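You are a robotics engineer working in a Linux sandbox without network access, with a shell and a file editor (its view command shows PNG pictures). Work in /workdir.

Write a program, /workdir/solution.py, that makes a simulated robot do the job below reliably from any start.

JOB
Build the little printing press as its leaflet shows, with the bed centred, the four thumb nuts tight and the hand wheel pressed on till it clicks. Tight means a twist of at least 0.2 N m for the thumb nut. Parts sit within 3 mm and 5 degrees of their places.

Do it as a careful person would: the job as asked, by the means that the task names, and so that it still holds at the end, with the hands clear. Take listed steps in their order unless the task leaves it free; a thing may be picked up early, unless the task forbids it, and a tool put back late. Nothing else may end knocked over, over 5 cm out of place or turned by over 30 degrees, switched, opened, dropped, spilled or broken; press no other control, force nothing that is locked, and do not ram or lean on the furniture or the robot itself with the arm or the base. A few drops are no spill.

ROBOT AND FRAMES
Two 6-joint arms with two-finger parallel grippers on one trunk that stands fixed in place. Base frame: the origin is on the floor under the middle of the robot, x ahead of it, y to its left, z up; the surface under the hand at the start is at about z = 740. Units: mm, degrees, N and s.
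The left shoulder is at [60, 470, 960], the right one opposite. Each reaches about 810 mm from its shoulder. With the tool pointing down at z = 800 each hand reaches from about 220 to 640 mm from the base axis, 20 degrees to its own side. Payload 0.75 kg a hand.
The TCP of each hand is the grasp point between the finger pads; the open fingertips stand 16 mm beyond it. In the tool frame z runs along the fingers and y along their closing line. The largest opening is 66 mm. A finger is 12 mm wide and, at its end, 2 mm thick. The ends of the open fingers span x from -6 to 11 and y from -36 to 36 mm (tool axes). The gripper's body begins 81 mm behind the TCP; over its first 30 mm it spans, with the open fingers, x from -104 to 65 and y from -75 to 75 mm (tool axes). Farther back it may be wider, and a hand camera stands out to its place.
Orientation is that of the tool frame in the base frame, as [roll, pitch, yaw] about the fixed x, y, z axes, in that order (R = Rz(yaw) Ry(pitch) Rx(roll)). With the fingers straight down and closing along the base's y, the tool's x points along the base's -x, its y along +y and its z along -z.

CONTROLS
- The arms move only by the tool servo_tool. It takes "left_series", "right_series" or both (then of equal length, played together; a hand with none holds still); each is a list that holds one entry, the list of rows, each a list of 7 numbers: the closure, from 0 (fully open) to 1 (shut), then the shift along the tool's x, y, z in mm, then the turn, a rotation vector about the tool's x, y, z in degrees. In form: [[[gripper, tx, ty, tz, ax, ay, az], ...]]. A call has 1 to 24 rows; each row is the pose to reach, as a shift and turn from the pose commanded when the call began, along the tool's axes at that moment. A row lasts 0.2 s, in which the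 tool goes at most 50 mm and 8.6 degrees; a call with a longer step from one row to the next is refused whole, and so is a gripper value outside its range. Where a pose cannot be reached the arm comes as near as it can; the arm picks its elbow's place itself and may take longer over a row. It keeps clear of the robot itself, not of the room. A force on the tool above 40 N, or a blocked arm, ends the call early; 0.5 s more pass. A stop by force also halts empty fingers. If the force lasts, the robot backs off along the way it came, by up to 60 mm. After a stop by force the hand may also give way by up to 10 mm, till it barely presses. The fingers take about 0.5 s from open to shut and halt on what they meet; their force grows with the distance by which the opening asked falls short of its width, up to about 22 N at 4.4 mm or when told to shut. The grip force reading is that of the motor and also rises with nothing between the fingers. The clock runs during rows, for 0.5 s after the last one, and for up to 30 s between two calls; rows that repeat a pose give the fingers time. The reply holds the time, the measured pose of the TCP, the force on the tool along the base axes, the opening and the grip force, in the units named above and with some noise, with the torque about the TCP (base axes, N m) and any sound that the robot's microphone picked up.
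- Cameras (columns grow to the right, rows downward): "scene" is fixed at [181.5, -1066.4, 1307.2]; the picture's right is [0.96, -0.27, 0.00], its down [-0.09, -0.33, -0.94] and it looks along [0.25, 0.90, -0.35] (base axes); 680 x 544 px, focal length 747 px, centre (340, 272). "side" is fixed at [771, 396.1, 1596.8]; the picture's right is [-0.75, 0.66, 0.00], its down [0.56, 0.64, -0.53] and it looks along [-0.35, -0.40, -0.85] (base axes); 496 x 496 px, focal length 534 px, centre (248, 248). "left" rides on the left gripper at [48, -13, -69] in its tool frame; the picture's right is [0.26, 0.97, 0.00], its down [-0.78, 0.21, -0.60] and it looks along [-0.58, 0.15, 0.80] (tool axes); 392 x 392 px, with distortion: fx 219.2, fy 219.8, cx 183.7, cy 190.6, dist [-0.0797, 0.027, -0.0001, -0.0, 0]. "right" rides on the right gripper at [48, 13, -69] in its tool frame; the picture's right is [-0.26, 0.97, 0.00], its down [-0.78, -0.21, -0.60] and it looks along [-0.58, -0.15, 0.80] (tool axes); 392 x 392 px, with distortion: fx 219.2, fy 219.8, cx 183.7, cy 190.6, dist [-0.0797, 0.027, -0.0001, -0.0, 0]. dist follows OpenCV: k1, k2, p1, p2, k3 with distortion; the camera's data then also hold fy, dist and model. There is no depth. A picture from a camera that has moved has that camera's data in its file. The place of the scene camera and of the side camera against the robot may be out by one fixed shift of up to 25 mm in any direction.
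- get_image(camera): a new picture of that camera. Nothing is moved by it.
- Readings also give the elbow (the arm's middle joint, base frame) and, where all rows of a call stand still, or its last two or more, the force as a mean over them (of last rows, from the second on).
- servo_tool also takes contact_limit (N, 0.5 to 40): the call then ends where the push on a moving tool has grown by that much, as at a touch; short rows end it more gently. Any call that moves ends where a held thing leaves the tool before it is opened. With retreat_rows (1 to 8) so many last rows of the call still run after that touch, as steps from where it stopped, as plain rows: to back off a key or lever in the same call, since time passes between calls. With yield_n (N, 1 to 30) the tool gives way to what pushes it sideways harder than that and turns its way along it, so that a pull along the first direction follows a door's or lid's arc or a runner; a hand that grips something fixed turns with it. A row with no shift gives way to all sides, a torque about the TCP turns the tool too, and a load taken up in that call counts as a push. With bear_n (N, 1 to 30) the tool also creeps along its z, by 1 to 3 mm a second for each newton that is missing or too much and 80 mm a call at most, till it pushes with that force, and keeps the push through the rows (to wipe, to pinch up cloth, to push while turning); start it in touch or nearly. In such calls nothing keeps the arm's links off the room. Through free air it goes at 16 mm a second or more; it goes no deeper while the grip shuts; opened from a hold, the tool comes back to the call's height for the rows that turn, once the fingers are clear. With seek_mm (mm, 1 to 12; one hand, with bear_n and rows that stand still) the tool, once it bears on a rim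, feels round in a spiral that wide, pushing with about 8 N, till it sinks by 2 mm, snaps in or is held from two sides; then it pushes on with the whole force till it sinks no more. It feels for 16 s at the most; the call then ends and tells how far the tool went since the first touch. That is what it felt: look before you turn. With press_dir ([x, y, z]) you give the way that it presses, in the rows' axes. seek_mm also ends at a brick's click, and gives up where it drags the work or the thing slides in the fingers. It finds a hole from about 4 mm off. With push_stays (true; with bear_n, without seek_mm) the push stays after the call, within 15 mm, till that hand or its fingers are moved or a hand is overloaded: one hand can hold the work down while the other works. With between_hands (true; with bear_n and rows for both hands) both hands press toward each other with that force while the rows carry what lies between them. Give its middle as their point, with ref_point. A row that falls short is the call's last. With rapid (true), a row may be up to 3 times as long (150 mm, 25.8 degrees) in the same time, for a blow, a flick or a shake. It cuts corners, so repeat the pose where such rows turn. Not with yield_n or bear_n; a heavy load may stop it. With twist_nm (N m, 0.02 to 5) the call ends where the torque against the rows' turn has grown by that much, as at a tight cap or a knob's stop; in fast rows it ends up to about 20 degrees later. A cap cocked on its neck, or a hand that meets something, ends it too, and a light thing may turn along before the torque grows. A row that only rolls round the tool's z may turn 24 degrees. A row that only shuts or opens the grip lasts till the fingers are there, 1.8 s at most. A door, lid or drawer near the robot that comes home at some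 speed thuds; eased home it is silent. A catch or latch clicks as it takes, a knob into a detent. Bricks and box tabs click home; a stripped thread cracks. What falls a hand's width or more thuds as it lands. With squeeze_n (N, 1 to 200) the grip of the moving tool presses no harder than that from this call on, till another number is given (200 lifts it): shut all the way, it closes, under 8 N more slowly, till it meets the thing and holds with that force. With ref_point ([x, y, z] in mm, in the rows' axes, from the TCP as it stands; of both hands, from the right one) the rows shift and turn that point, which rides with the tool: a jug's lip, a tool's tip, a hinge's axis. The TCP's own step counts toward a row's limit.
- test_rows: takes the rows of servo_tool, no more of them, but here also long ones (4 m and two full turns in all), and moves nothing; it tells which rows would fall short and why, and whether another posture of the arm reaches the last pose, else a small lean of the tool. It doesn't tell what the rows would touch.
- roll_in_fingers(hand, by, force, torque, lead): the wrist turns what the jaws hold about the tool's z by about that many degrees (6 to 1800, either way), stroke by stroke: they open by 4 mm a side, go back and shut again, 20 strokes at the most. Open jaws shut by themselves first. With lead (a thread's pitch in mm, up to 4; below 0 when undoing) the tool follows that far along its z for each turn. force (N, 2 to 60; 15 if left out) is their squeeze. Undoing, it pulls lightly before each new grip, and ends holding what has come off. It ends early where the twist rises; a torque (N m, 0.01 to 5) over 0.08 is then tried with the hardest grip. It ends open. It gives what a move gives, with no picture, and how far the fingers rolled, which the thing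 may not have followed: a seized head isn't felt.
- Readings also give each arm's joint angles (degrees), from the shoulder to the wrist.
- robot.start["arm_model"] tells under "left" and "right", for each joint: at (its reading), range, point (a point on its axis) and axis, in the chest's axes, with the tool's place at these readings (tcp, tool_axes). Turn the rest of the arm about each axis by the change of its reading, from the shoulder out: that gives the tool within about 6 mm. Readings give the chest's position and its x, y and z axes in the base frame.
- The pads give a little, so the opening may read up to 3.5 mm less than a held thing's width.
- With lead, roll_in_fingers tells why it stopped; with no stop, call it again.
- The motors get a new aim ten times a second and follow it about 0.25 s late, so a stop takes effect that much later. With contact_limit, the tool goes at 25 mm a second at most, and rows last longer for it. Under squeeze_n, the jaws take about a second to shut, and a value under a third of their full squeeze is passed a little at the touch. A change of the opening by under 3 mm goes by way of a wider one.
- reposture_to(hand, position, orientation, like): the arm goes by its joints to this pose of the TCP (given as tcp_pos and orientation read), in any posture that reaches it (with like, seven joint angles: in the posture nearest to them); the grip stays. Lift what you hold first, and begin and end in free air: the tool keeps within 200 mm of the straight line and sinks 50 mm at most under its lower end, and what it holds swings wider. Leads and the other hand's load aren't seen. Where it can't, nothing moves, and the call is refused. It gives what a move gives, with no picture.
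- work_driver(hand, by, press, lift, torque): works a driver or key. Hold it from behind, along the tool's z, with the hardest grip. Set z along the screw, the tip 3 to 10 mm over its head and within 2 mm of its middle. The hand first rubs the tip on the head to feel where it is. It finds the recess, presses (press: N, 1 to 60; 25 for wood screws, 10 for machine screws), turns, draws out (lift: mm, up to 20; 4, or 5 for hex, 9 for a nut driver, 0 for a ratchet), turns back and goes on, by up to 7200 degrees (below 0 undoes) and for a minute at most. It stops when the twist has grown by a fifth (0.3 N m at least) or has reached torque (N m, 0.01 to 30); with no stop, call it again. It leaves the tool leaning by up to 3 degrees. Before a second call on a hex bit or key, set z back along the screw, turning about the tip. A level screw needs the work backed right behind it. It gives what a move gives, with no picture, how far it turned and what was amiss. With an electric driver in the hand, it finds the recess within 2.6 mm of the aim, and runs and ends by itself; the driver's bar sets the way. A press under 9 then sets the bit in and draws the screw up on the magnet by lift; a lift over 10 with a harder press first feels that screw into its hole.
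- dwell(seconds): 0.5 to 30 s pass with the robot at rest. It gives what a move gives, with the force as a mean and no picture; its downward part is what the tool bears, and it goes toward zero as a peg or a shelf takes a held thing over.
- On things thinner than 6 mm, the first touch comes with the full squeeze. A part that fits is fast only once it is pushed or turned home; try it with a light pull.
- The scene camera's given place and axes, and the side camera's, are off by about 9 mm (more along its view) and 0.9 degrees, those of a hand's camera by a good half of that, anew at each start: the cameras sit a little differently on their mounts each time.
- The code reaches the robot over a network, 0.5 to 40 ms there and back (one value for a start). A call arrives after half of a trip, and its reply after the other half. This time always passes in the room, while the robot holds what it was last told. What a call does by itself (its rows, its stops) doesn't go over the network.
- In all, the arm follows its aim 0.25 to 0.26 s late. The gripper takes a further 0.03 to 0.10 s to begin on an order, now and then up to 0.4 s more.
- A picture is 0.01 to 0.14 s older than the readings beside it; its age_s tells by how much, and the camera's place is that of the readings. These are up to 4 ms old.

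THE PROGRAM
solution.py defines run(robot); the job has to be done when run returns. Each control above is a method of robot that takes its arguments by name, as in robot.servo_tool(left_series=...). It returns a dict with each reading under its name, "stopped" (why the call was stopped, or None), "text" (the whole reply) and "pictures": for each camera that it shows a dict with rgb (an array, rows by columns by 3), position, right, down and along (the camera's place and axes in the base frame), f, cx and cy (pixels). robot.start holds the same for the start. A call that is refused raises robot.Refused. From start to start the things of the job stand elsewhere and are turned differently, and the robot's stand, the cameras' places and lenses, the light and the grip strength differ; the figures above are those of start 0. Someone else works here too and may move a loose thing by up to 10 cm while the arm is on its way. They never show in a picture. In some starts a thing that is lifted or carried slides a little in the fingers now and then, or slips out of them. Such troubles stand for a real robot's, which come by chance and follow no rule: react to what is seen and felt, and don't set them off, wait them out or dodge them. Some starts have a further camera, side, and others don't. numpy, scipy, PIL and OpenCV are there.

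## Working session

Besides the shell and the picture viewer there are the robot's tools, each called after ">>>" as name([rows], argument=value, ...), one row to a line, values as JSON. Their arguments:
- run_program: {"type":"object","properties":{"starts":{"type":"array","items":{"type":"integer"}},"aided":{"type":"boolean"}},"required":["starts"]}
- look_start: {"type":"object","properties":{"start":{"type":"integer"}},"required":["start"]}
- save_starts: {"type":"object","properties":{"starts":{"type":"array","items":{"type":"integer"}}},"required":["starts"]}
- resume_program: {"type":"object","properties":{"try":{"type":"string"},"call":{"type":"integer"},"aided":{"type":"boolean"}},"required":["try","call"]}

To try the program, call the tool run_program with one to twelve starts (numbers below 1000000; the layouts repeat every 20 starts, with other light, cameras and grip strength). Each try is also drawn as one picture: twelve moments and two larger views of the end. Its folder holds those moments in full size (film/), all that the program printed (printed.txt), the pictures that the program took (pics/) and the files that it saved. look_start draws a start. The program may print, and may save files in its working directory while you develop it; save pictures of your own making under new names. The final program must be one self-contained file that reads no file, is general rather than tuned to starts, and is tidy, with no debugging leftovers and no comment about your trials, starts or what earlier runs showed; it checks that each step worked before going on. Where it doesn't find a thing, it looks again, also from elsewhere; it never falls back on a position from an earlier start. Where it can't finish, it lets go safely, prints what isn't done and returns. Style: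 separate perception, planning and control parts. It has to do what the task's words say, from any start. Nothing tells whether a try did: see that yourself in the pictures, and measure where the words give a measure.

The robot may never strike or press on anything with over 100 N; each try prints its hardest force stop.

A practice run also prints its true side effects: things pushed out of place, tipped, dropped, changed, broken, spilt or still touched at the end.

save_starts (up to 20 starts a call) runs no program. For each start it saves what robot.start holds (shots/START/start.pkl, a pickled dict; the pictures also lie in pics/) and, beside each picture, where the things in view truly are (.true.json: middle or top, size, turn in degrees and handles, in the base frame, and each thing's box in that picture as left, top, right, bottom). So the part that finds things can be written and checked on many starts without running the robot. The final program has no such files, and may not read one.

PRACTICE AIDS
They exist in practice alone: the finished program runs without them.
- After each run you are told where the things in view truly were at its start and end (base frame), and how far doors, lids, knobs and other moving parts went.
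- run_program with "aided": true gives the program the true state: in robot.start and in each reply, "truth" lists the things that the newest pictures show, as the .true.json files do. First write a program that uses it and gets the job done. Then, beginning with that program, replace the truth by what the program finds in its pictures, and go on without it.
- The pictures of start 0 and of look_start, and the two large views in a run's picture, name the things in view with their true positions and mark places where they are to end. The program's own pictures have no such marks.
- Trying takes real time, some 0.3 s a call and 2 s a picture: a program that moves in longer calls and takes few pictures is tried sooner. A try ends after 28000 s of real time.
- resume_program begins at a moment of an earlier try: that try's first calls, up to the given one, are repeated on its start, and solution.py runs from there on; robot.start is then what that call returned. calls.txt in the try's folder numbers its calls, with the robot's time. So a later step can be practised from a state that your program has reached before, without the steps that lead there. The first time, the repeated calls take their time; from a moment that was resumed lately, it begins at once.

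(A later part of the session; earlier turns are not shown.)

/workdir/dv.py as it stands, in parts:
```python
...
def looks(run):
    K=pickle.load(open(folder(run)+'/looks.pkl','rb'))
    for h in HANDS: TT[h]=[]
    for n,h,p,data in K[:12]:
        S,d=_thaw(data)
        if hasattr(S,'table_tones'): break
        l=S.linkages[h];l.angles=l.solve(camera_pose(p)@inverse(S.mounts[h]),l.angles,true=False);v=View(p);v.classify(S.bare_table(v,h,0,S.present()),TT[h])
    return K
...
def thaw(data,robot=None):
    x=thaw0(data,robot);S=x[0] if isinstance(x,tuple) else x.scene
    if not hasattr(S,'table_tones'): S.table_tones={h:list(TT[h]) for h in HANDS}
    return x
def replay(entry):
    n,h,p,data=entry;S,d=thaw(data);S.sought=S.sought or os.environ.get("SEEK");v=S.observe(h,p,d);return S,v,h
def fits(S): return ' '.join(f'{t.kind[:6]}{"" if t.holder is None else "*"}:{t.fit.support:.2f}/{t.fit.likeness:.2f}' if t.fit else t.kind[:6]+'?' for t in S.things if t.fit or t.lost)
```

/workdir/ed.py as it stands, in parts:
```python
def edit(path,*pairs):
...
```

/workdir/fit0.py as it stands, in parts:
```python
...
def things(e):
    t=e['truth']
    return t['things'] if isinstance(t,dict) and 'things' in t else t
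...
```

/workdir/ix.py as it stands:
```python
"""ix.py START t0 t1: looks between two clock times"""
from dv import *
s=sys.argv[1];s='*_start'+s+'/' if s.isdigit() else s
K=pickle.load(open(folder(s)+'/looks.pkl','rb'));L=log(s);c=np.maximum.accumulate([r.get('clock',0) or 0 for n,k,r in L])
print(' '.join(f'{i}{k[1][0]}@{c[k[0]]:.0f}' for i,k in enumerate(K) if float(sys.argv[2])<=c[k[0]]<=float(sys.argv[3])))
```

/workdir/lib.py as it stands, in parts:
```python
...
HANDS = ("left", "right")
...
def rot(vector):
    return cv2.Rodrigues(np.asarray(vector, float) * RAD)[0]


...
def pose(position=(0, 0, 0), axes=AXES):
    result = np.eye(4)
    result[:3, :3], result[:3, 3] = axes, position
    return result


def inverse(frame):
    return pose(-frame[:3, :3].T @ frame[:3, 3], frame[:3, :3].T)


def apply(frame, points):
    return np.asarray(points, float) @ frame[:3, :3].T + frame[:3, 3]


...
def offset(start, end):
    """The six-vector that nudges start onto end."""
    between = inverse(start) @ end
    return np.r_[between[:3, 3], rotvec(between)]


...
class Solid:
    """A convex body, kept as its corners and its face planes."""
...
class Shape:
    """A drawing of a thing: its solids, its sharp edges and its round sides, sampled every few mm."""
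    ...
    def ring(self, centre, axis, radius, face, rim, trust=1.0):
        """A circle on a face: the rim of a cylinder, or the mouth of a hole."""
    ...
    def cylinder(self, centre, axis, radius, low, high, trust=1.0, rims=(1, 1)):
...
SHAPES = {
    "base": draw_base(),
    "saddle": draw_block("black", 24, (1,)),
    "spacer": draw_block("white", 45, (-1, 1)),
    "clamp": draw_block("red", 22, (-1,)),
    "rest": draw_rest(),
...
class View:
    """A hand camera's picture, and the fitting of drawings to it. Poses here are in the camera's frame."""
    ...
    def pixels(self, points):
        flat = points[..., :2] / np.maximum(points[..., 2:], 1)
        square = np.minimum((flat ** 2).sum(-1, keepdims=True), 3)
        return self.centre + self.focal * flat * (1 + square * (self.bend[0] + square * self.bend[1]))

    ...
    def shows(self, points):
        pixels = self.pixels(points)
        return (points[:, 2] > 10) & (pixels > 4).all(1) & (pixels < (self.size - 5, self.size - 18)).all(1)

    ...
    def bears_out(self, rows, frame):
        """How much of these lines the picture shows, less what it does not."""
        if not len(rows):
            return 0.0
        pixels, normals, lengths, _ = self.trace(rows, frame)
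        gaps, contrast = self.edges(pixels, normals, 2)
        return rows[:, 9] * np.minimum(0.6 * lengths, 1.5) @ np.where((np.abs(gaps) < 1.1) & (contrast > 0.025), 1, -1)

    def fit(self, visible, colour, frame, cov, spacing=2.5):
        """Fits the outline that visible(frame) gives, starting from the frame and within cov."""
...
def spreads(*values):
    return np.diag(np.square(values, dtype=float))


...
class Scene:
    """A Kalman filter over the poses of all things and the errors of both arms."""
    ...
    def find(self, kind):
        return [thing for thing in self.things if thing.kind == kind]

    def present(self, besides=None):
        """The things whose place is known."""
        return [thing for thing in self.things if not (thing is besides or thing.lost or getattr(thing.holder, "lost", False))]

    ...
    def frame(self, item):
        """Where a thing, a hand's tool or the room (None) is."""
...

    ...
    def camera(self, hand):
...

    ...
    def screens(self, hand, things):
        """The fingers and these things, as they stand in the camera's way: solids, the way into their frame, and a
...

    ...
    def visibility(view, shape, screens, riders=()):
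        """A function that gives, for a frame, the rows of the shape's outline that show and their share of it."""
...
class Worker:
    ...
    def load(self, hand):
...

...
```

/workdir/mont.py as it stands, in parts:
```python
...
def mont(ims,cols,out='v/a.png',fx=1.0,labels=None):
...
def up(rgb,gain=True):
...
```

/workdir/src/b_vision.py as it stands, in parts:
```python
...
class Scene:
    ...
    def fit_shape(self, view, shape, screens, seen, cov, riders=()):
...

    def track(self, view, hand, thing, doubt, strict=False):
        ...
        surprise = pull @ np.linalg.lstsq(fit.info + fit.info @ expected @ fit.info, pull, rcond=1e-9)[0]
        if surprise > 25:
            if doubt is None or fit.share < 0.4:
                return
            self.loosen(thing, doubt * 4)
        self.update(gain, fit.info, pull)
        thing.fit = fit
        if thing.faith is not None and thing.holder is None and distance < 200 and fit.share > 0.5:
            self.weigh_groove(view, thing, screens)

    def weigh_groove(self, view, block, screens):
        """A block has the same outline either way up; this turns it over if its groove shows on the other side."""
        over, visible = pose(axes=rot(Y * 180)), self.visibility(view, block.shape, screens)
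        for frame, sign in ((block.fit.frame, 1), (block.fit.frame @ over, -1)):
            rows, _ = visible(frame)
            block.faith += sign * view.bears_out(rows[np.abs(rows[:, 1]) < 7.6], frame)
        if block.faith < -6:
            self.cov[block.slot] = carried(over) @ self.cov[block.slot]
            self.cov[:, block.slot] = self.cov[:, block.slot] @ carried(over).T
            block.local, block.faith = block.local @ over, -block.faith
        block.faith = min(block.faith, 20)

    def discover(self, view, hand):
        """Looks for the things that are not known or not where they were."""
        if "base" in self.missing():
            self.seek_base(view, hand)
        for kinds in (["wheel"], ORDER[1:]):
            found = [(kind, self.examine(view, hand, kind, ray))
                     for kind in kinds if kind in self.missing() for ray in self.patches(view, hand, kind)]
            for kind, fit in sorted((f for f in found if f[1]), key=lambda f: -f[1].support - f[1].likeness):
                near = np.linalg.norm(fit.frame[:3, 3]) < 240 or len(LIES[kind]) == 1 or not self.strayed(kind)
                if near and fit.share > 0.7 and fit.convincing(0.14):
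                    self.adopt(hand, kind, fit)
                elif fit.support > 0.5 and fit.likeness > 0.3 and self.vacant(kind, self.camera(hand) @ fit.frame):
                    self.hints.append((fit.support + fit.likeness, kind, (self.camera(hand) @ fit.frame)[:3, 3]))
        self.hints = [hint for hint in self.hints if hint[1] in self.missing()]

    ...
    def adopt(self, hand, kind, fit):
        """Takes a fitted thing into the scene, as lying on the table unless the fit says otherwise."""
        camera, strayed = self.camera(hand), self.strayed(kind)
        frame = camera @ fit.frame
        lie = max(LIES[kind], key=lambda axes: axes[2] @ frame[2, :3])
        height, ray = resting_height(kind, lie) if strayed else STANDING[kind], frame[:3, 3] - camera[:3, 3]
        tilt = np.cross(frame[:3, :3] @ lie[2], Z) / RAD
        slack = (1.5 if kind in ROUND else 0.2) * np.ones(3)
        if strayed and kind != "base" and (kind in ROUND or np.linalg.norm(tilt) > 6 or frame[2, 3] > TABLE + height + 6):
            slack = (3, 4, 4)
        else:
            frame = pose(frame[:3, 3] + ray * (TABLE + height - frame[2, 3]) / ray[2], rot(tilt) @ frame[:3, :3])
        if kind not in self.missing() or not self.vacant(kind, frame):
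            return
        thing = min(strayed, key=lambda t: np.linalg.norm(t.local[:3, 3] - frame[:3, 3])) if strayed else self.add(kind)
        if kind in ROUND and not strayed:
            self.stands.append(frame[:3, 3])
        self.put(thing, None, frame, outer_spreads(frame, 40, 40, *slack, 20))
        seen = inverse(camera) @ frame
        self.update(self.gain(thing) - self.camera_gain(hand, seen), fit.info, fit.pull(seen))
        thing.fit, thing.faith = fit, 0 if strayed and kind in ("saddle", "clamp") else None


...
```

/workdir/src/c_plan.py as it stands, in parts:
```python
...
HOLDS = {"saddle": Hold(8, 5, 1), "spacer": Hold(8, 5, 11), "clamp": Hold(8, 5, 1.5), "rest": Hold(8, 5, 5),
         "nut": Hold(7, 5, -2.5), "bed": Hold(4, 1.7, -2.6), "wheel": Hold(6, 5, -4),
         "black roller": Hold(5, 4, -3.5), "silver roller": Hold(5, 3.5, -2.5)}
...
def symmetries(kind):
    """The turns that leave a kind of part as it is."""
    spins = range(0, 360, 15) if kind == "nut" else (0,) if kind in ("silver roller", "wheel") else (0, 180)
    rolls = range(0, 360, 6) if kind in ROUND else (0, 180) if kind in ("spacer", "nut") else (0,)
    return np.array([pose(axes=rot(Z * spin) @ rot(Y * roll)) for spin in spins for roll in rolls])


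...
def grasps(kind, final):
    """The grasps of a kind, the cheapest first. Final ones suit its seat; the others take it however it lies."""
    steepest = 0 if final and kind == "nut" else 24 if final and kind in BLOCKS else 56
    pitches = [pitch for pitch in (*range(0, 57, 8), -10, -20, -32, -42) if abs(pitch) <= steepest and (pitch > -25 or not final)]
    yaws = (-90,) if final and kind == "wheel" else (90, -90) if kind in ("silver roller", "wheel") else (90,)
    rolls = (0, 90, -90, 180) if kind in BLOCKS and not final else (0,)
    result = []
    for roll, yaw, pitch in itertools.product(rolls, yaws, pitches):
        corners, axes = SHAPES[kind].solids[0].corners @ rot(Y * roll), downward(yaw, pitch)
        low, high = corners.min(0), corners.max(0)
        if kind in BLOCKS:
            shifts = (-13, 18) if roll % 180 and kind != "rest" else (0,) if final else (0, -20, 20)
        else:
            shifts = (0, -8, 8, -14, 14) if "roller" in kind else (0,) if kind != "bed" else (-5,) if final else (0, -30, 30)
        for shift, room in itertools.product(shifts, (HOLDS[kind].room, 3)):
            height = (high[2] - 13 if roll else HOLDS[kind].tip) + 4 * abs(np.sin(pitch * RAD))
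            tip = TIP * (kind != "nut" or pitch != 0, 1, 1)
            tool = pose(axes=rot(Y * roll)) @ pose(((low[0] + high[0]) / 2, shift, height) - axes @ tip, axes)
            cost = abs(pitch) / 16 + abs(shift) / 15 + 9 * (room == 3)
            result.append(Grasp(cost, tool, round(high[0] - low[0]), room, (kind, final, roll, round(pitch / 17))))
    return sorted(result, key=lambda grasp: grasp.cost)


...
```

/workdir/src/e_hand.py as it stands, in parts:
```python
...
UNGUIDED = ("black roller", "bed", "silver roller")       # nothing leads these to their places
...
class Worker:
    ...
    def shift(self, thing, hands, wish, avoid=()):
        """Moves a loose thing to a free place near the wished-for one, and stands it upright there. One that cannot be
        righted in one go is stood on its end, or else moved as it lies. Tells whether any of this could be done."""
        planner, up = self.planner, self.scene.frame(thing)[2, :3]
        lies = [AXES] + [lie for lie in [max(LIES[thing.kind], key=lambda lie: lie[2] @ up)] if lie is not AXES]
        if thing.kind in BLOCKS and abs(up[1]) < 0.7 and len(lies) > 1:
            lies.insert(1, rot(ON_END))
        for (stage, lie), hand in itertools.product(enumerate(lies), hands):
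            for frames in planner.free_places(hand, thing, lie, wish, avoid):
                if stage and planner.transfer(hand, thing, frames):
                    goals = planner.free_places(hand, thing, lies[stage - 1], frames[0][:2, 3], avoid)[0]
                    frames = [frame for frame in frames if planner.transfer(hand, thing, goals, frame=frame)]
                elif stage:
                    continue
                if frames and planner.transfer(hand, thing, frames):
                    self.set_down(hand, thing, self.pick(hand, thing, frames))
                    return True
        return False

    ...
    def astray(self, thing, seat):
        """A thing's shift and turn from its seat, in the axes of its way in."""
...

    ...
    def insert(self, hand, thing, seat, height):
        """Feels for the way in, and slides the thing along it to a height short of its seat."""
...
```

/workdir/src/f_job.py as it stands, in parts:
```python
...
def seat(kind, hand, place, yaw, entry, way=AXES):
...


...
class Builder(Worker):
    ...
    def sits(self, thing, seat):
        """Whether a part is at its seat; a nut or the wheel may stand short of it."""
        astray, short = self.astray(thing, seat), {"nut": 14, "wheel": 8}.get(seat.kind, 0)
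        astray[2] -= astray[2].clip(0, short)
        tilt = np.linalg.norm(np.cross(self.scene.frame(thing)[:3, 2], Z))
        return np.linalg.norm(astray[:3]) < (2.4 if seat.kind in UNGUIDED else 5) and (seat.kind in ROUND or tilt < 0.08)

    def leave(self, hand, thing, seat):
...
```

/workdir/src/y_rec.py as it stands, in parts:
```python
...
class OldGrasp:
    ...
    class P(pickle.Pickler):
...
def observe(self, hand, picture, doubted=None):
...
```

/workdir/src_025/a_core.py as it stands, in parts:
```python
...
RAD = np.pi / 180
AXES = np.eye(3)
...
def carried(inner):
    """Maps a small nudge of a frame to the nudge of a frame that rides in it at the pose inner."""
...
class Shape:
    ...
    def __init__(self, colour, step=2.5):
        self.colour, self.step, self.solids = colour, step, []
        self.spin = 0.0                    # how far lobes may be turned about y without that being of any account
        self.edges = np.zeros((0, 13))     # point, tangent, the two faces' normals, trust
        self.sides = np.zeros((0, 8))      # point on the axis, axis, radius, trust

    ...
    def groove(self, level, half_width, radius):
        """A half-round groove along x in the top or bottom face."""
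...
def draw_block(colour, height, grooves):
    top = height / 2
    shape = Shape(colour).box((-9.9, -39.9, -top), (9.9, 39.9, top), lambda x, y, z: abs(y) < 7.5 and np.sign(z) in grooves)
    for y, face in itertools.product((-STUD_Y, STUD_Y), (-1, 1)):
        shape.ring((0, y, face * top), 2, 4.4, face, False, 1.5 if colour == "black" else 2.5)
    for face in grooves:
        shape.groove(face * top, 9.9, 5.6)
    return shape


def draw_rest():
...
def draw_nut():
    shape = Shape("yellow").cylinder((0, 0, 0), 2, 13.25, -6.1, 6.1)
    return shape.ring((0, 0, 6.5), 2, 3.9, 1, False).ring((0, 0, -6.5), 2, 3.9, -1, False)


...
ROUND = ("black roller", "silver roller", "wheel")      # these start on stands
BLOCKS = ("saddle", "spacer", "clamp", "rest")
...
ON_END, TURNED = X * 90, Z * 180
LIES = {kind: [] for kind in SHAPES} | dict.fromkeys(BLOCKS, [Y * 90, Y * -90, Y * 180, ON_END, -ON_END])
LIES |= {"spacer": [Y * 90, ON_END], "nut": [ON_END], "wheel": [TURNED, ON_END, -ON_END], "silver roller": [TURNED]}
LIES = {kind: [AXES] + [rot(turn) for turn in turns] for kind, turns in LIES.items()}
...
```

```bash
cd /workdir && cat z.py; ls v | head -50; cat mock.py
```

```text
from dv import *
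K=looks('026_start91');ims=[];lab=[]
for i in (148,149,150,151,152,153,154,155,156,157,162,206):
    S,v,h=replay(K[i]);C=inverse(S.camera(h))
    ns=[t for t in S.find('nut') if v.shows((C@S.frame(t))[None,:3,3])[0]]
    if not ns: continue
    t=min(ns,key=lambda t:np.linalg.norm((C@S.frame(t))[:3,3]));P=(C@S.frame(t))[:3,3]
    p=v.pixels(P) if i!=162 else np.array([215,80.]);r=int(22*220/P[2])
    im=cv2.getRectSubPix(np.ascontiguousarray(mont.up(v.rgb)[::-1,::-1]),(2*r,2*r),tuple(map(float,p)))
    ims.append(np.ascontiguousarray(cv2.resize(im,(330,330),interpolation=cv2.INTER_CUBIC)[::-1,::-1]));lab.append(f'{i} d{P[2]:.0f}')
mont.mont(ims,4,labels=lab)
a.png
b.png
leaflet.png
m0.txt
m1.txt
mock_a.txt
mock_b.txt
mock_new.txt
mock_old.txt
o.txt
"""mock.py START [tip...]: runs the job's planning and control on believed truth, with a perfect arm"""
from dv import *
import traceback
QUIET=True
def note(*a):
    if not QUIET or a[0] in('TROUBLE','DROPPED'): print(*a)
    elif a[0]=='pick': print(a[1][0]+':'+str(a[2])+(f'/{a[5]}' if a[5] else '')+(f'w{a[6]}' if a[2].kind in BLOCKS and a[6]!=20 else ''),end=' ',flush=True)
import dv;dv.note=note
GOOD=Fit(np.eye(4),None,None,1,1,1,1000,1)
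def make(n):
    start=pickle.load(open(f'shots/{n}/start.pkl','rb'))
    class R: pass
    R.start=start;R.Refused=type('Refused',(Exception,),{})
    b=Builder(R);S=b.scene
    T={}
    for f in glob.glob(f'shots/{n}/**/*.true.json',recursive=True):
        d=json.load(open(f));d=d if isinstance(d,list) else d['things']
        for t in d:
            if 'centre' in t: T[t['name'],tuple(np.round(t['centre']))]=t
    for k,F in truths(T.values())+[('wheel',pose((552,-230,773),rot(Z*180)))]:
        if k in ROUND: S.stands.append(F[:3,3])
        if k=='base' and abs(wrapped(heading(F[:3,0])+90))>45: F=F@pose(axes=rot(Z*180))
        S.put(S.add(k),None,F,np.eye(6))
    b.clock=0;b.last=None;b.warn=set()
    tr=b.planner.transfer
    def transfer(*a,**k):
        p=tr(*a,**k)
        if p: b.last=p
        return p
    b.planner.transfer=transfer
    def send(moves,**o):
        stopped=None
        for arm,(rows,cmd) in moves.items():
            O=arm.linkage.links(arm.command)[0];prev=np.zeros(6)
            for r in rows:
                r=np.array(r[1:]);d=offset(nudged(np.eye(4),prev),nudged(np.eye(4),r));prev=r
                assert np.linalg.norm(d[:3])<=50 and (np.linalg.norm(d[3:])<=8.6 or np.abs(d[:5]).max()<1e-6 and abs(d[5])<=24),d
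            assert len(rows)<=24
            w=OPENING*(1-arm.closure)
            if arm.closure==1:
                tip=apply(arm.tool,TIP);L=b.load(arm.hand)
                near=min(S.things,key=lambda t:t.shape.body.distance(apply(inverse(S.frame(t)),tip[None]))-3*(t.kind=='nut'))
                w=L.grasp.width if L else 8 if near.kind=='base' else 26 if near.kind=='nut' else b.last.grasp.width
                if 'twist_nm' in o and near.local[2,3]<115: stopped='torque'
            arm.linkage.width=w
            q0=arm.angles;arm.command=cmd;arm.linkage.angles=cmd-arm.SAG-arm.sense*arm.PLAY if np.abs(cmd-arm.SAG-arm.sense*arm.PLAY-q0).max()>0.01 else q0
            if sys._getframe(2).f_code.co_name=='press_on': arm.linkage.angles=q0;b.rig.snapped=True
            lim=arm.linkage.limits
            assert (arm.angles>lim[:,0]).all() and (arm.angles<lim[:,1]).all(),arm.angles
            tip=apply(arm.tool,TIP)
            for t in S.things:
                if t.kind=='base' and any(f.name in('draw_base','release') for f in traceback.extract_stack()): continue
                if t.holder in HANDS or t.shape.body.distance(apply(inverse(S.frame(t)),tip[None]))<3: continue
                F=S.frame(t);g,low=b.planner.gap(b.planner.gripper(arm.hand,w),arm.tool,[(t.shape.body,inverse(F),apply(F,t.shape.skeleton))])
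                who=[f.name for f in traceback.extract_stack()[-6:-1]]
                if (g<1.5 or low<TABLE) and (t,who[0]) not in b.warn: b.warn.add((t,who[0]));print('   NEAR',arm.hand,t,round(g,1),round(low,1),who)
        b.clock+=0.5+0.2*len(rows)
        b.rig.reply={'clock':round(b.clock),'heard':'click','left_force':0,'right_force':0,'left_moment':[0,0,.45],'right_moment':[0,0,.45]}
        return stopped
    b.rig.send=send
    def look(hand,doubted=None):
        b.clock+=1.5
        for t in S.things: t.fit=GOOD;t.lost=False
    b.look=look
    return b
def tip(b,kind,turn,i=0):
    t=b.scene.find(kind)[i];A=t.local[:3,:3]@rot(turn);p=t.local[:2,3]+((-70,0) if kind=='wheel' else 0);t.local=pose((*p,TABLE+resting_height(kind,rot(turn))),A)
def job(b,steps=range(16)):
    b.persist(b.draw_base)
    b.base.local=pose((326,12,TABLE),rot(Z*-98))
    for s in steps: b.persist(b.mount,s)
    b.persist(b.withdraw)
if __name__=='__main__':
    for n in eval(sys.argv[1]):
        t0=time.time();b=make(n);print('=====',n,b.scene.missing())
        if len(sys.argv)>2: exec(sys.argv[2])
        try: job(b)
        except Trouble as t: print('GAVE UP',t)
        print('clock',round(b.clock),'cpu',round(time.time()-t0))
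```

```bash
cd /workdir && cat > z.py <<'E'
from dv import *
def crop(S,v,h,t,plain=False,size=300):
    C=inverse(S.camera(h));F=t.fit.frame if t.fit else C@S.frame(t);P=F[:3,3]
    p=v.pixels(P);r=int(20*220/P[2]);k=size/(2*r)
    im=cv2.getRectSubPix(np.ascontiguousarray(mont.up(v.rgb)[::-1,::-1]),(2*r+1,2*r+1),tuple(map(float,p)))
    im=cv2.resize(im,None,fx=k,fy=k,interpolation=cv2.INTER_CUBIC)[:size,:size].copy()
    if not plain:
        rows,_=S.visibility(v,t.shape,S.screens(h,S.present(t)))(F)
        for q in v.pixels(apply(F,rows[:,:3])): cv2.circle(im,tuple((((q-p+r+.5)*k-.5)*8).astype(int)),12,(0,0,255),-1,16,3)
    return np.ascontiguousarray(im[::-1,::-1])
if __name__=='__main__':
    ims=[];lab=[];cur=None
    for x in sys.argv[1].split():
        s,i=x.split(':')
        if s!=cur: K=looks('*_start'+s+'/');cur=s
        S,v,h=replay(K[int(i)]);C=inverse(S.camera(h))
        ns=[t for t in S.find('nut') if v.shows((C@S.frame(t))[None,:3,3])[0]]
        if not ns: continue
        t=min(ns,key=lambda t:np.linalg.norm((C@S.frame(t))[:3,3]))
        ims.append(crop(S,v,h,t));lab.append(x+(f' {t.fit.support:.2f}' if t.fit else ''))
    mont.mont(ims,4,labels=lab)
E
python3 ix.py 91 940 1070; python3 ix.py 83 800 1100; python3 z.py "91:142 91:143 91:144 91:150 91:151 91:152 91:153 91:154 91:155 91:156 91:157 91:158"
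```

```text
142r@944 143l@951 144l@953 145l@960 146l@968 147l@972 148l@978 149l@983 150l@993 151l@994 152l@1001 153l@1009 154l@1014 155l@1018 156l@1019 157l@1025 158l@1029 159l@1030 160l@1037 161l@1041 162l@1065
124l@800 125l@813 126l@826 127l@837 128l@848 129l@864 130l@883 131l@904 132l@914 133l@922 134r@929 135r@931 136r@935 137r@939 138r@941 139r@950 140r@954 141r@967 142r@977 143r@987 144r@999 145r@1020 146r@1038 147r@1051 148r@1066 149r@1081 150r@1082 151r@1088 152r@1096
```

View /workdir/v/a.png

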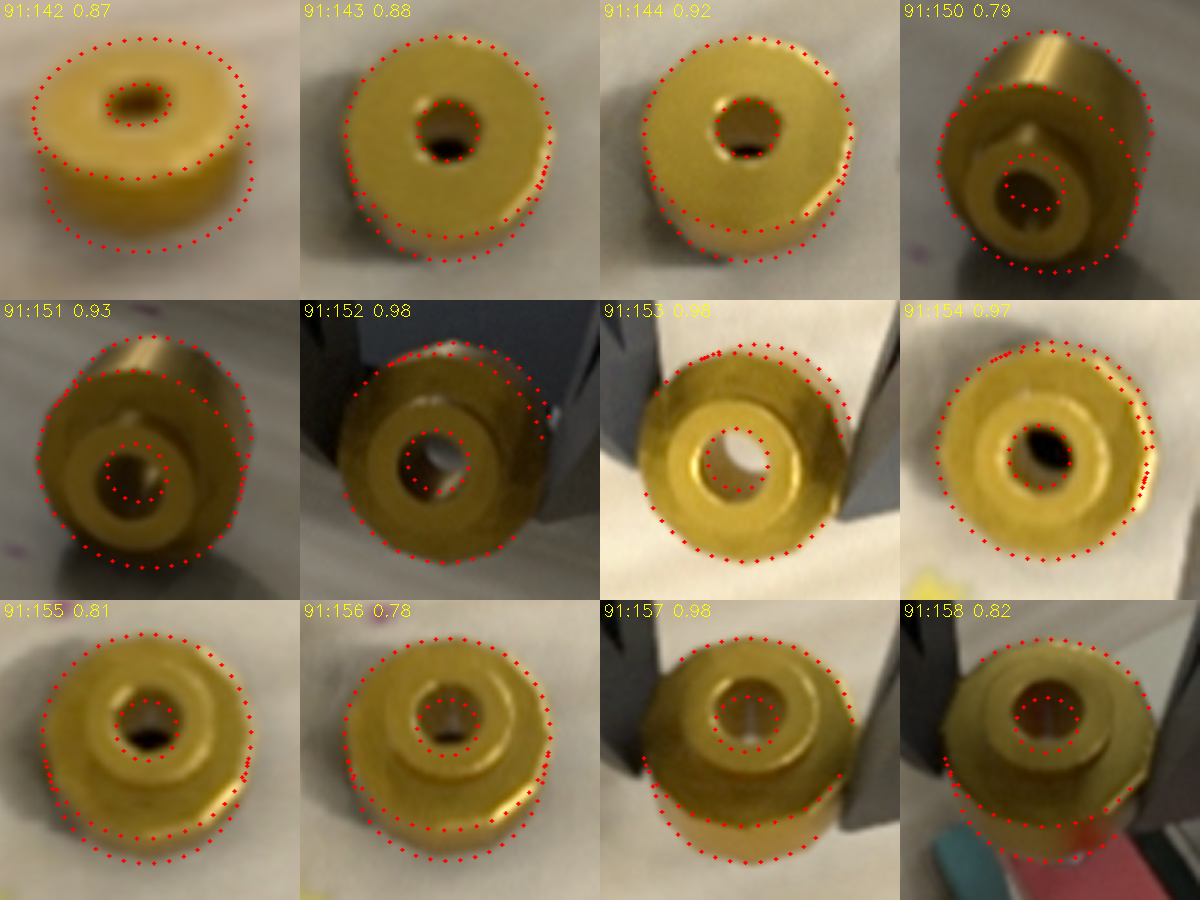

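```bash
cd /workdir && cat > z2.py <<'E'
from dv import *
import pickle
data=[]
for run in ('91','83','80','86','93','95','78','98'):
    K=looks('*_start'+run+'/')
    for i in range(len(K)-1):
        S1,_=thaw(K[i+1][3])
        ts=[j for j,t in enumerate(S1.things) if t.kind=='nut' and t.fit is not None and t.fit.share>0.55 and np.linalg.norm(t.fit.frame[:3,3])<(150 if i%3==0 or run=='91' else 0)]
        if not ts: continue
        S,v,h=replay(K[i])
        for j in ts:
            t=S.things[j]
            if t.fit: data.append((run,i,h,K[i][2],{k:x for k,x in v.colours.items() if k==('yellow',0)},t.fit.frame,S.screens(h,S.present(t)),'hand' if t.holder in HANDS else 'base' if t.holder else 'loose'))
    print(run,len(data),flush=True)
pickle.dump([(a,b,c,d,e,f,[([s.corners for s in sol],w,m) for sol,w,m in g],hh) for a,b,c,d,e,f,g,hh in data],open('v/nuts.pkl','wb'))
E
timeout 550 python3 z2.py
```

```text
91 49
83 86
80 117
86 143
93 153
95 166
78 200
98 208
```

```bash
cd /workdir && cat > z3.py <<'E'
from dv import *
D=pickle.load(open('v/nuts.pkl','rb'))
V=[]
for run,i,h,p,col,F,scr,where in D:
    v=View(p);v.colours=col;V.append((run,i,v,F,[([Solid(c) for c in sol],w,m) for sol,w,m in scr],where))
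def nut(R=13.25,top=6.1,bot=-3,br=8,bb=-7,hole=3.9,hz=6.5):
    s=Shape("yellow").cylinder((0,0,0),2,R,bot,top)
    s.cylinder((0,0,0),2,br,bb,bot,1,(1,0))
    return s.ring((0,0,hz),2,hole,1,False).ring((0,0,bb),2,4.4,-1,False)
def fit(v,s,F,scr,k=1): return v.fit(Scene.visibility(v,s,scr),'yellow',F,spreads(2,2,2.5,k,k,0),s.step)
if __name__=='__main__':
    N=[x for x in V if not(x[0]=='91' and x[1]>=146)][::2]
    U=[x for x in V if x[0]=='91' and 150<=x[1]<=159]
    def score(s,W,flip=False):
        out=[];dz=[]
        for run,i,v,F,scr,where in W:
            if flip:
                if (inverse(F)[2,3]>0): F=F@pose(axes=rot(Y*180))
            f=fit(v,s,F,scr,3 if flip else 1)
            if f: out.append((f.support,f.merit,np.abs(f.info[2,2])));dz.append(offset(F,f.frame)[:3])
        return np.mean(out,0).round(3).tolist(),np.median(dz,0).round(2).tolist(),np.std(dz,0).round(2).tolist()
    print(len(N),len(U))
    print('old',score(SHAPES['nut'],N))
    for kw in [dict(bot=b) for b in (-5,-4,-3.3,-2.6,-2)]+[dict(R=r) for r in (12.9,13.6)]+[dict(hole=r) for r in (3.6,4.3)]+[dict(hz=7.1),dict(top=6.6,hz=7.1)]:
        print(kw,score(nut(**kw),N),flush=True)
    for kw in [dict(br=b,bb=c) for b in (7,7.5,8) for c in (-6.5,-7.3,-8)]:
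        print(kw,score(nut(**kw),U,True),flush=True)
E
timeout 550 python3 z3.py
```

```text
87 9
old ([0.917, 58.482, 19.152], [-0.01, 0.05, -0.17], [0.43, 0.43, 0.5])
{'bot': -5} ([0.947, 61.255, 19.533], [-0.03, -0.0, 0.02], [0.59, 0.39, 0.56])
{'bot': -4} ([0.932, 61.602, 19.605], [0.02, -0.02, 0.52], [0.71, 0.52, 0.66])
{'bot': -3.3} ([0.895, 58.1, 19.239], [-0.01, -0.07, 0.69], [0.8, 0.62, 0.74])
{'bot': -2.6} ([0.859, 55.286, 18.958], [-0.01, -0.06, 0.71], [0.61, 0.67, 0.87])
{'bot': -2} ([0.833, 53.115, 18.761], [0.04, -0.04, 0.62], [0.52, 0.66, 0.91])
{'R': 12.9} ([0.895, 60.118, 19.666], [-0.06, -0.48, 2.56], [1.41, 1.36, 1.1])
{'R': 13.6} ([0.875, 53.509, 18.743], [0.1, -0.1, -1.31], [0.83, 0.76, 1.12])
{'hole': 3.6} ([0.883, 47.624, 18.943], [-0.0, -0.04, 0.73], [0.76, 0.67, 0.84])
{'hole': 4.3} ([0.881, 58.805, 19.149], [-0.0, -0.08, 0.53], [0.62, 0.59, 0.84])
{'hz': 7.1} ([0.889, 55.155, 19.183], [-0.0, -0.08, 0.62], [0.75, 0.62, 0.74])
{'top': 6.6, 'hz': 7.1} ([0.904, 58.893, 19.489], [-0.01, -0.08, 0.15], [0.57, 0.6, 0.69])
{'br': 7, 'bb': -6.5} ([0.648, 37.383, 14.857], [-0.3, 0.26, -4.16], [0.46, 1.14, 2.2])
{'br': 7, 'bb': -7.3} ([0.691, 44.018, 15.145], [-0.26, 0.11, -4.15], [0.33, 0.99, 1.72])
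{'br': 7, 'bb': -8} ([0.68, 40.081, 14.55], [-0.19, -0.19, -3.42], [0.34, 0.8, 1.63])
{'br': 7.5, 'bb': -6.5} ([0.742, 62.071, 15.278], [-0.32, 0.17, -4.42], [0.48, 1.21, 2.16])
{'br': 7.5, 'bb': -7.3} ([0.761, 61.76, 15.169], [-0.25, 0.09, -3.7], [0.37, 0.95, 1.78])
{'br': 7.5, 'bb': -8} ([0.821, 63.189, 14.672], [0.06, 0.22, -2.58], [0.34, 0.78, 1.63])
{'br': 8, 'bb': -6.5} ([0.847, 84.099, 16.081], [-0.31, 0.37, -4.61], [0.34, 1.15, 1.96])
{'br': 8, 'bb': -7.3} ([0.847, 84.084, 15.835], [-0.21, 0.21, -3.69], [0.3, 0.87, 1.63])
{'br': 8, 'bb': -8} ([0.839, 83.657, 15.146], [-0.11, 0.22, -2.93], [0.28, 0.6, 1.39])
```

```bash
cd /workdir && cat > z4.py <<'E'
from z3 import *
s=nut(bot=-4.5,bb=-7.6)
def tell(v,F,scr):
    rows,_=Scene.visibility(v,s,scr)(F)
    return v.bears_out(rows[(rows[:,2]<-4.6)&(np.hypot(rows[:,0],rows[:,1])>6)],F)
for name,W in (('normal',[x for x in V if not(x[0]=='91' and x[1]>=146) and x[5]=='loose']),('boss',[x for x in V if x[0]=='91' and 146<=x[1]<=159])):
    print(name);out=[]
    for run,i,v,F,scr,where in W:
        if name=='boss' and inverse(F)[2,3]<0: F=F@pose(axes=rot(Y*180))
        f=fit(v,s,F,scr)
        if not f: continue
        over=pose(Z*2,rot(Y*180));g=fit(v,s,f.frame@over,scr)
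        out.append((i,np.linalg.norm(F[:3,3]),tell(v,f.frame,scr)-tell(v,f.frame@over,scr),tell(v,f.frame,scr)-tell(v,g.frame,scr),f.merit-g.merit,f.support*100,g.support*100))
    out=np.array(out)
    print(out if name=='boss' else np.percentile(out,[0,5,25,50,95],axis=0),len(out))
E
timeout 550 python3 z4.py
```

```text
normal
[[ 33.  114.   10.2  16.1  18.   74.2  54. ]
 [ 36.6 115.7  19.4  22.   19.4  77.4  57.8]
 [ 87.  127.8  25.4  25.   30.1  87.   61.5]
 [122.  133.5  26.8  27.3  36.7  92.8  64.7]
 [168.  148.9  36.   36.   57.3 100.   69.4]] 45
boss
[[150.  136.3  -7.9 -24.4 -31.9  91.4  85.1]
 [151.  115.6 -13.5 -30.3 -45.9  95.5  94.1]
 [152.  104.5 -31.7 -28.7 -41.8 100.  100. ]
 [153.  105.2 -23.2 -32.3 -57.5  98.5  96.5]
 [154.  143.8  -6.5 -10.3 -14.5  96.7  92.4]
 [156.  129.1  -4.  -10.7 -15.5  93.4  71.2]
 [157.  106.3  -2.3 -25.6 -37.7  90.1  84.5]
 [158.  104.8 -22.5 -26.4 -49.5  74.9  70.3]
 [159.  104.4 -20.1 -17.5 -27.9  83.2  66.5]] 9
```

```bash
cd /workdir && cp -r src src_026 && cat > e_.py <<'E'
from ed import edit
edit('src/a_core.py',
("""        self.edges = np.zeros((0, 13))     # point""","""        self.telltale = None               # picks the points by which its two sides are told apart, if they look alike
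        self.edges = np.zeros((0, 13))     # point"""),
("""        shape.groove(face * top, 9.9, 5.6)
    return shape""","""        shape.groove(face * top, 9.9, 5.6)
    if len(grooves) == 1:
        shape.telltale = lambda x, y, z: np.abs(y) < 7.6
    return shape"""),
("""    shape = Shape("yellow").cylinder((0, 0, 0), 2, 13.25, -6.1, 6.1)
    return shape.ring((0, 0, 6.5), 2, 3.9, 1, False).ring((0, 0, -6.5), 2, 3.9, -1, False)
""","""    shape = Shape("yellow").cylinder((0, 0, 0), 2, 13.25, -4.6, 6.1).cylinder((0, 0, 0), 2, 8, -7.5, -4.6, 1, (1, 0))
    shape.telltale = lambda x, y, z: (z < -4.7) & (np.hypot(x, y) > 6)
    return shape.ring((0, 0, 6.5), 2, 3.9, 1, False).ring((0, 0, -7.5), 2, 4.4, -1, False)
"""),
("""LIES |= {"spacer": [Y * 90, ON_END], "nut": [ON_END], "wheel": [TURNED, ON_END, -ON_END], "silver roller": [TURNED]}""",
"""LIES |= {"spacer": [Y * 90, ON_END], "nut": [Y * 180, ON_END, -ON_END], "wheel": [TURNED, ON_END, -ON_END],
         "silver roller": [TURNED]}"""))
edit('src/b_vision.py',
("            self.weigh_groove(view, thing, screens)","            self.weigh_sides(view, thing, screens)"),
(("    def weigh_groove(","    def discover("),'''    def weigh_sides(self, view, thing, screens):
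        """Some parts have the same outline either way up; this turns one over if its groove or boss says so."""
        over, visible = pose(axes=rot(Y * 180)), self.visibility(view, thing.shape, screens)
        rival = self.fit_shape(view, thing.shape, screens, thing.fit.frame @ over, spreads(1, 1, 2.5, 1, 1, 0))
        for fit, sign in ((thing.fit, 1), (rival, -1)) if rival else ():
            rows, _ = visible(fit.frame)
            thing.faith += sign * view.bears_out(rows[thing.shape.telltale(*rows[:, :3].T)], fit.frame)
        if thing.faith < -6:
            self.cov[thing.slot] = carried(over) @ self.cov[thing.slot]
            self.cov[:, thing.slot] = self.cov[:, thing.slot] @ carried(over).T
            thing.local, thing.faith = thing.local @ over, -thing.faith
        thing.faith = min(thing.faith, 20)

'''),
("""0 if strayed and kind in ("saddle", "clamp") else None""","""0 if strayed and thing.shape.telltale else None"""))
edit('src/c_plan.py',
("""(0, 180) if kind in ("spacer", "nut") else (0,)""","""(0, 180) if kind == "spacer" else (0,)"""),
("""    rolls = (0, 90, -90, 180) if kind in BLOCKS and not final else (0,)""",
 """    rolls = (0,) if final else (0, 90, -90, 180) if kind in BLOCKS else (0, 180) if kind == "nut" else (0,)"""),
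("(high[2] - 13 if roll else HOLDS[kind].tip)","(high[2] - 13 if roll and kind in BLOCKS else HOLDS[kind].tip)"))
edit('src/e_hand.py',
("""        planner, up = self.planner, self.scene.frame(thing)[2, :3]
        lies = [AXES] + [lie for lie in [max(LIES[thing.kind], key=lambda lie: lie[2] @ up)] if lie is not AXES]
        if thing.kind in BLOCKS and abs(up[1]) < 0.7 and len(lies) > 1:
            lies.insert(1, rot(ON_END))
""","""        planner, ups = self.planner, (self.scene.frame(thing) @ symmetries(thing.kind))[:, 2, :3]
        lies = [AXES] + [lie for lie in [max(LIES[thing.kind], key=lambda lie: (ups @ lie[2]).max())] if lie is not AXES]
        if thing.kind not in ROUND and np.abs(ups[:, 1]).max() < 0.7 and len(lies) > 1:
            lies.insert(1, rot(ON_END))
"""))
edit('src/f_job.py',
("""        tilt = np.linalg.norm(np.cross(self.scene.frame(thing)[:3, 2], Z))
        return np.linalg.norm(astray[:3]) < (2.4 if seat.kind in UNGUIDED else 5) and (seat.kind in ROUND or tilt < 0.08)
""","""        upright = seat.kind in ROUND or (self.scene.frame(thing) @ symmetries(seat.kind))[:, 2, 2].max() > np.cos(4.6 * RAD)
        return upright and np.linalg.norm(astray[:3]) < (2.4 if seat.kind in UNGUIDED else 5)
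"""))
E
python3 e_.py && ./mk.sh t1.py && (OMP_NUM_THREADS=1 timeout 500 python3 mock.py "[3,7]" "tip(b,'nut',Y*180,0);tip(b,'nut',X*90,1);tip(b,'nut',X*-90,2);tip(b,'nut',Y*180,3)" > v/m0.txt 2>&1 &
OMP_NUM_THREADS=1 timeout 500 python3 z.py "91:142 91:143 91:144 91:149 91:150 91:151 91:152 91:154 91:155 91:156 83:150 83:151"; wait); cat v/m0.txt
```

```text
===== 3 []
r:saddle r:nut/48    NEAR right clamp 0.8 742.4 ['shift', 'set_down', 'line', 'follow', 'play']
l:saddle r:saddle r:black roller/24 l:rest r:rest l:spacer r:spacer l:nut/42 l:nut/48 l:bed r:silver roller/34 l:clamp r:clamp l:nut/48 l:nut/48 l:nut l:nut r:nut r:nut/48 r:nut/48 r:nut r:wheel clock 1237 cpu 93
===== 7 []
r:spacer l:saddle r:saddle/16 l:clamp r:clamp r:nut/50 l:saddle r:saddle r:black roller/18 l:rest r:rest l:spacer r:spacer l:bed/24 r:silver roller/34 l:clamp r:clamp l:nut/48    NEAR left clamp 1.3 744.1 ['pick', 'take', 'line', 'follow', 'play']
   NEAR left clamp 1.3 745.9 ['shift', 'pick', 'take', 'grip', 'play']
l:nut/50 l:nut l:nut/48 l:nut/50 l:nut r:nut/48 r:nut/48 r:nut r:nut r:wheel clock 1319 cpu 72
```

View /workdir/v/a.png

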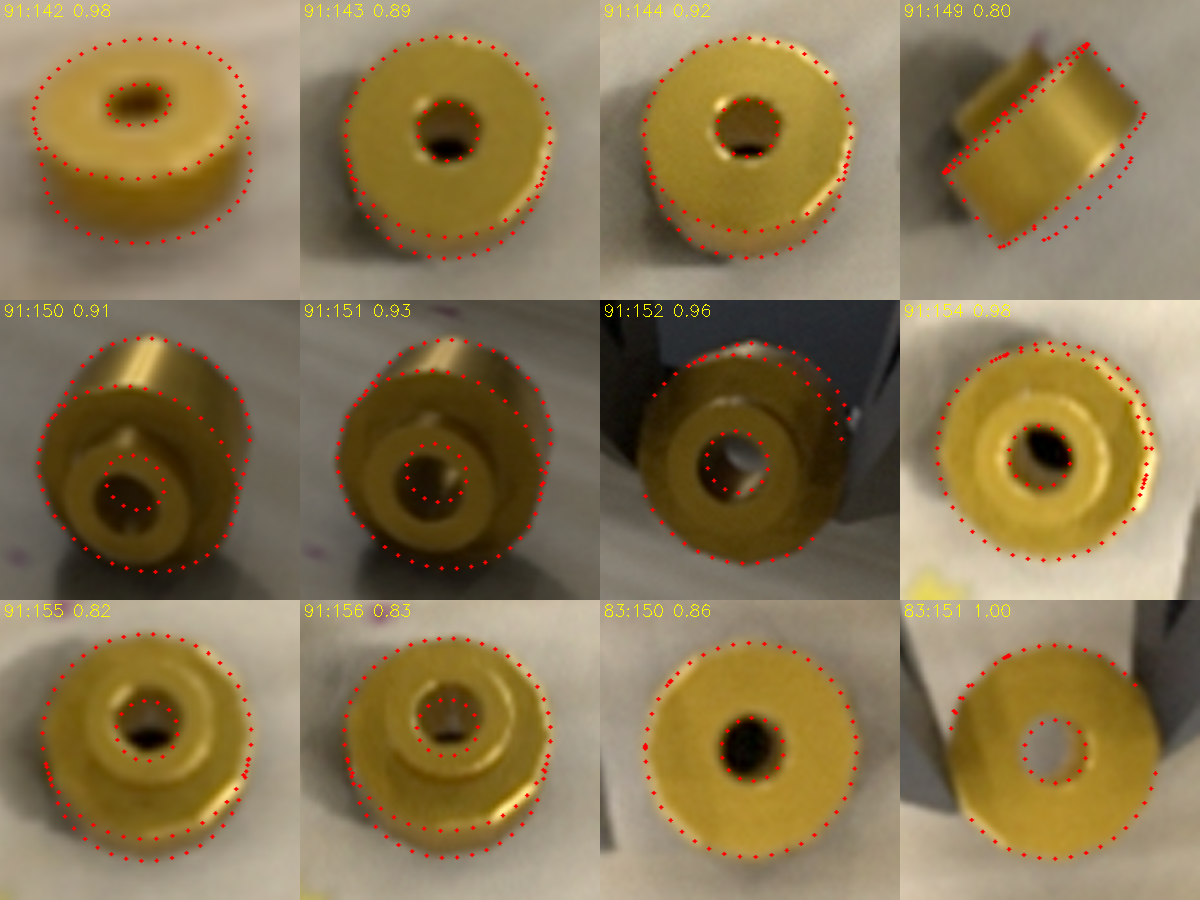

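```bash
cd /workdir && cat > z4.py <<'E'
from z import *
K=looks('026_start91');ims=[];lab=[]
for i in (147,148,149,150,151,154,155,156,170,171,180,181):
    n,h,p,data=K[i];S,d=thaw(data)
    C=inverse(S.camera(h));t=min([t for t in S.find('nut') if t.holder is None],key=lambda t:np.linalg.norm((C@S.frame(t))[:3,3]-Z*100))
    for mode in ('seek','faith'):
        S,d=thaw(data);t2=S.things[[x.slot[0] for x in S.things].index(t.slot[0])]
        if mode=='seek': t2.lost=True;S.sought='nut'
        elif t2.lost: continue
        else: t2.faith=0
        v=S.observe(h,p,d)
        print(i,mode,t2.lost,t2.faith,S.frame(t2)[:3,3],(S.frame(t2)[:3,2]).round(2).tolist(),t2.fit and round(t2.fit.support,2))
        if mode=='seek': ims.append(crop(S,v,h,t2));lab.append(str(i))
mont.mont(ims,4,labels=lab)
E
timeout 500 python3 z4.py
```

```text
147 seek True None [360.2  66.  747. ] [0.01, -0.0, 1.0] None
148 seek True None [360.2  66.  747. ] [0.01, -0.0, 1.0] None
149 seek False 0 [362.8 155.8 746.2] [-0.0, 0.0, -1.0] 0.94
149 faith False 7.979527168147351 [291.2 155.7 753. ] [-1.0, -0.09, -0.0] 0.8
150 seek False 0 [293.6 155.7 753.4] [-0.99, -0.1, 0.05] 0.82
150 faith False 20 [290.5 155.3 752.9] [-0.99, -0.13, -0.0] 0.91
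151 seek False 0 [291.  155.2 753.5] [0.99, 0.12, -0.01] 0.96
151 faith False 20 [290.5 155.  752.9] [-0.99, -0.12, -0.0] 0.93
154 seek False 0 [352.6 249.5 745.9] [0.0, 0.0, -1.0] 0.97
154 faith False 10.339182511092606 [352.7 249.4 746.6] [0.0, -0.0, -1.0] 0.98
155 seek False 0 [355.6 248.  745.8] [-0.0, 0.0, -1.0] 0.77
155 faith False 14.349024148327818 [353.  249.1 746.4] [0.0, -0.0, -1.0] 0.82
156 seek False 0 [356.3 247.8 745.8] [-0.0, 0.0, -1.0] 0.77
156 faith False 14.847096688465697 [354.2 248.3 746.2] [0.0, -0.0, -1.0] 0.83
170 seek False 0 [399.6  14.4 850.6] [0.03, -0.05, 1.0] 1.0
170 faith False 0 [363.4 155.5 746.3] [-0.0, 0.0, 1.0] 0.92
171 seek True None [378.3  41.  747. ] [0.01, -0.05, 1.0] None
180 seek True None [362.2 156.5 746.5] [-0.0, -0.0, 1.0] None
180 faith False 0 [362.3 156.4 746.4] [0.0, -0.0, 1.0] 0.93
181 seek False 0 [412.9  -8.9 852.4] [-0.38, 0.32, 0.87] 0.94
```

View /workdir/v/a.png

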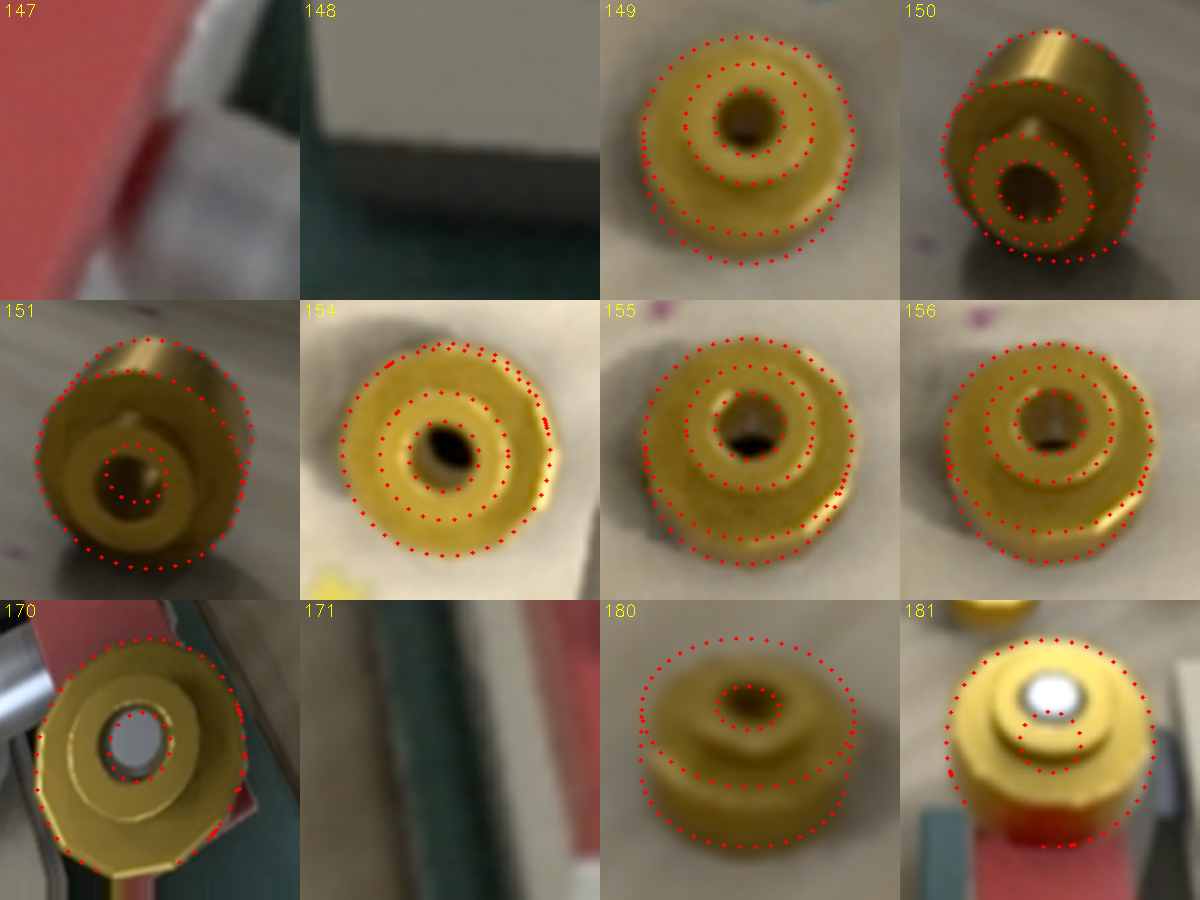

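```bash
cd /workdir && cat > z4.py <<'E'
from z import *
K=looks('026_start91');ims=[];lab=[]
for i in range(0,183):
    S1,_=thaw(K[i+1][3])
    ts=[j for j,t in enumerate(S1.things) if t.kind=='nut' and t.fit is not None and np.linalg.norm(S1.frame(t)[:2,3]-(362,156))<20]
    if ts: print(i,round(np.linalg.norm(S1.things[ts[0]].fit.frame[:3,3])),S1.frame(S1.things[ts[0]])[:3,3],end='; ')
S,_=thaw(K[14][3])
for t in S.find('nut'): print(S.frame(t)[:3,3])
for i in (12,13):
    pass
ims=[];lab=[]
for run in ('91','83','80'):
    K=looks('*_start'+run+'/');best={}
    for i in range(0,13):
        S1,_=thaw(K[i+1][3])
        for j,t in enumerate(S1.things):
            if t.kind=='nut' and t.fit is not None:
                best[j]=min(best.get(j,(999,)),(np.linalg.norm(t.fit.frame[:3,3]),i))
    for j,(d,i) in best.items():
        S,v,h=replay(K[i]);ims.append(crop(S,v,h,S.things[j],True));lab.append(f'{run}:{i} {S.frame(S.things[j])[:2,3].round()}')
mont.mont(ims,4,labels=lab)
E
timeout 500 python3 z4.py
```

```text
149 201 [362.3 156.3 746.9]; 158 247 [362.6 155.7 746.8]; 159 240 [362.6 155.4 746.7]; 160 257 [362.6 155.4 746.7]; 161 282 [362.7 155.2 746.6]; 162 226 [362.8 155.2 746.6]; 163 242 [363.  155.5 746.5]; 164 266 [363.1 155.5 746.5]; 165 223 [363.7 156.9 746.4]; 167 272 [362.7 154.8 746.4]; 168 263 [362.7 154.7 746.4]; 169 289 [363.3 156.4 746.4]; 170 240 [363.4 155.9 746.3]; 174 209 [363.2 156.4 746.8]; 175 274 [362.3 156.  746.6]; 177 302 [362.5 155.8 746.5]; 178 273 [362.5 155.7 746.4]; 179 238 [362.2 156.5 746.5]; 180 261 [362.4 156.4 746.4]; [498.8 214.5 747.3]
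[551.3 248.1 747.1]
[ 552.8 -100.6  747.1]
[ 496.7 -141.7  747.1]
```

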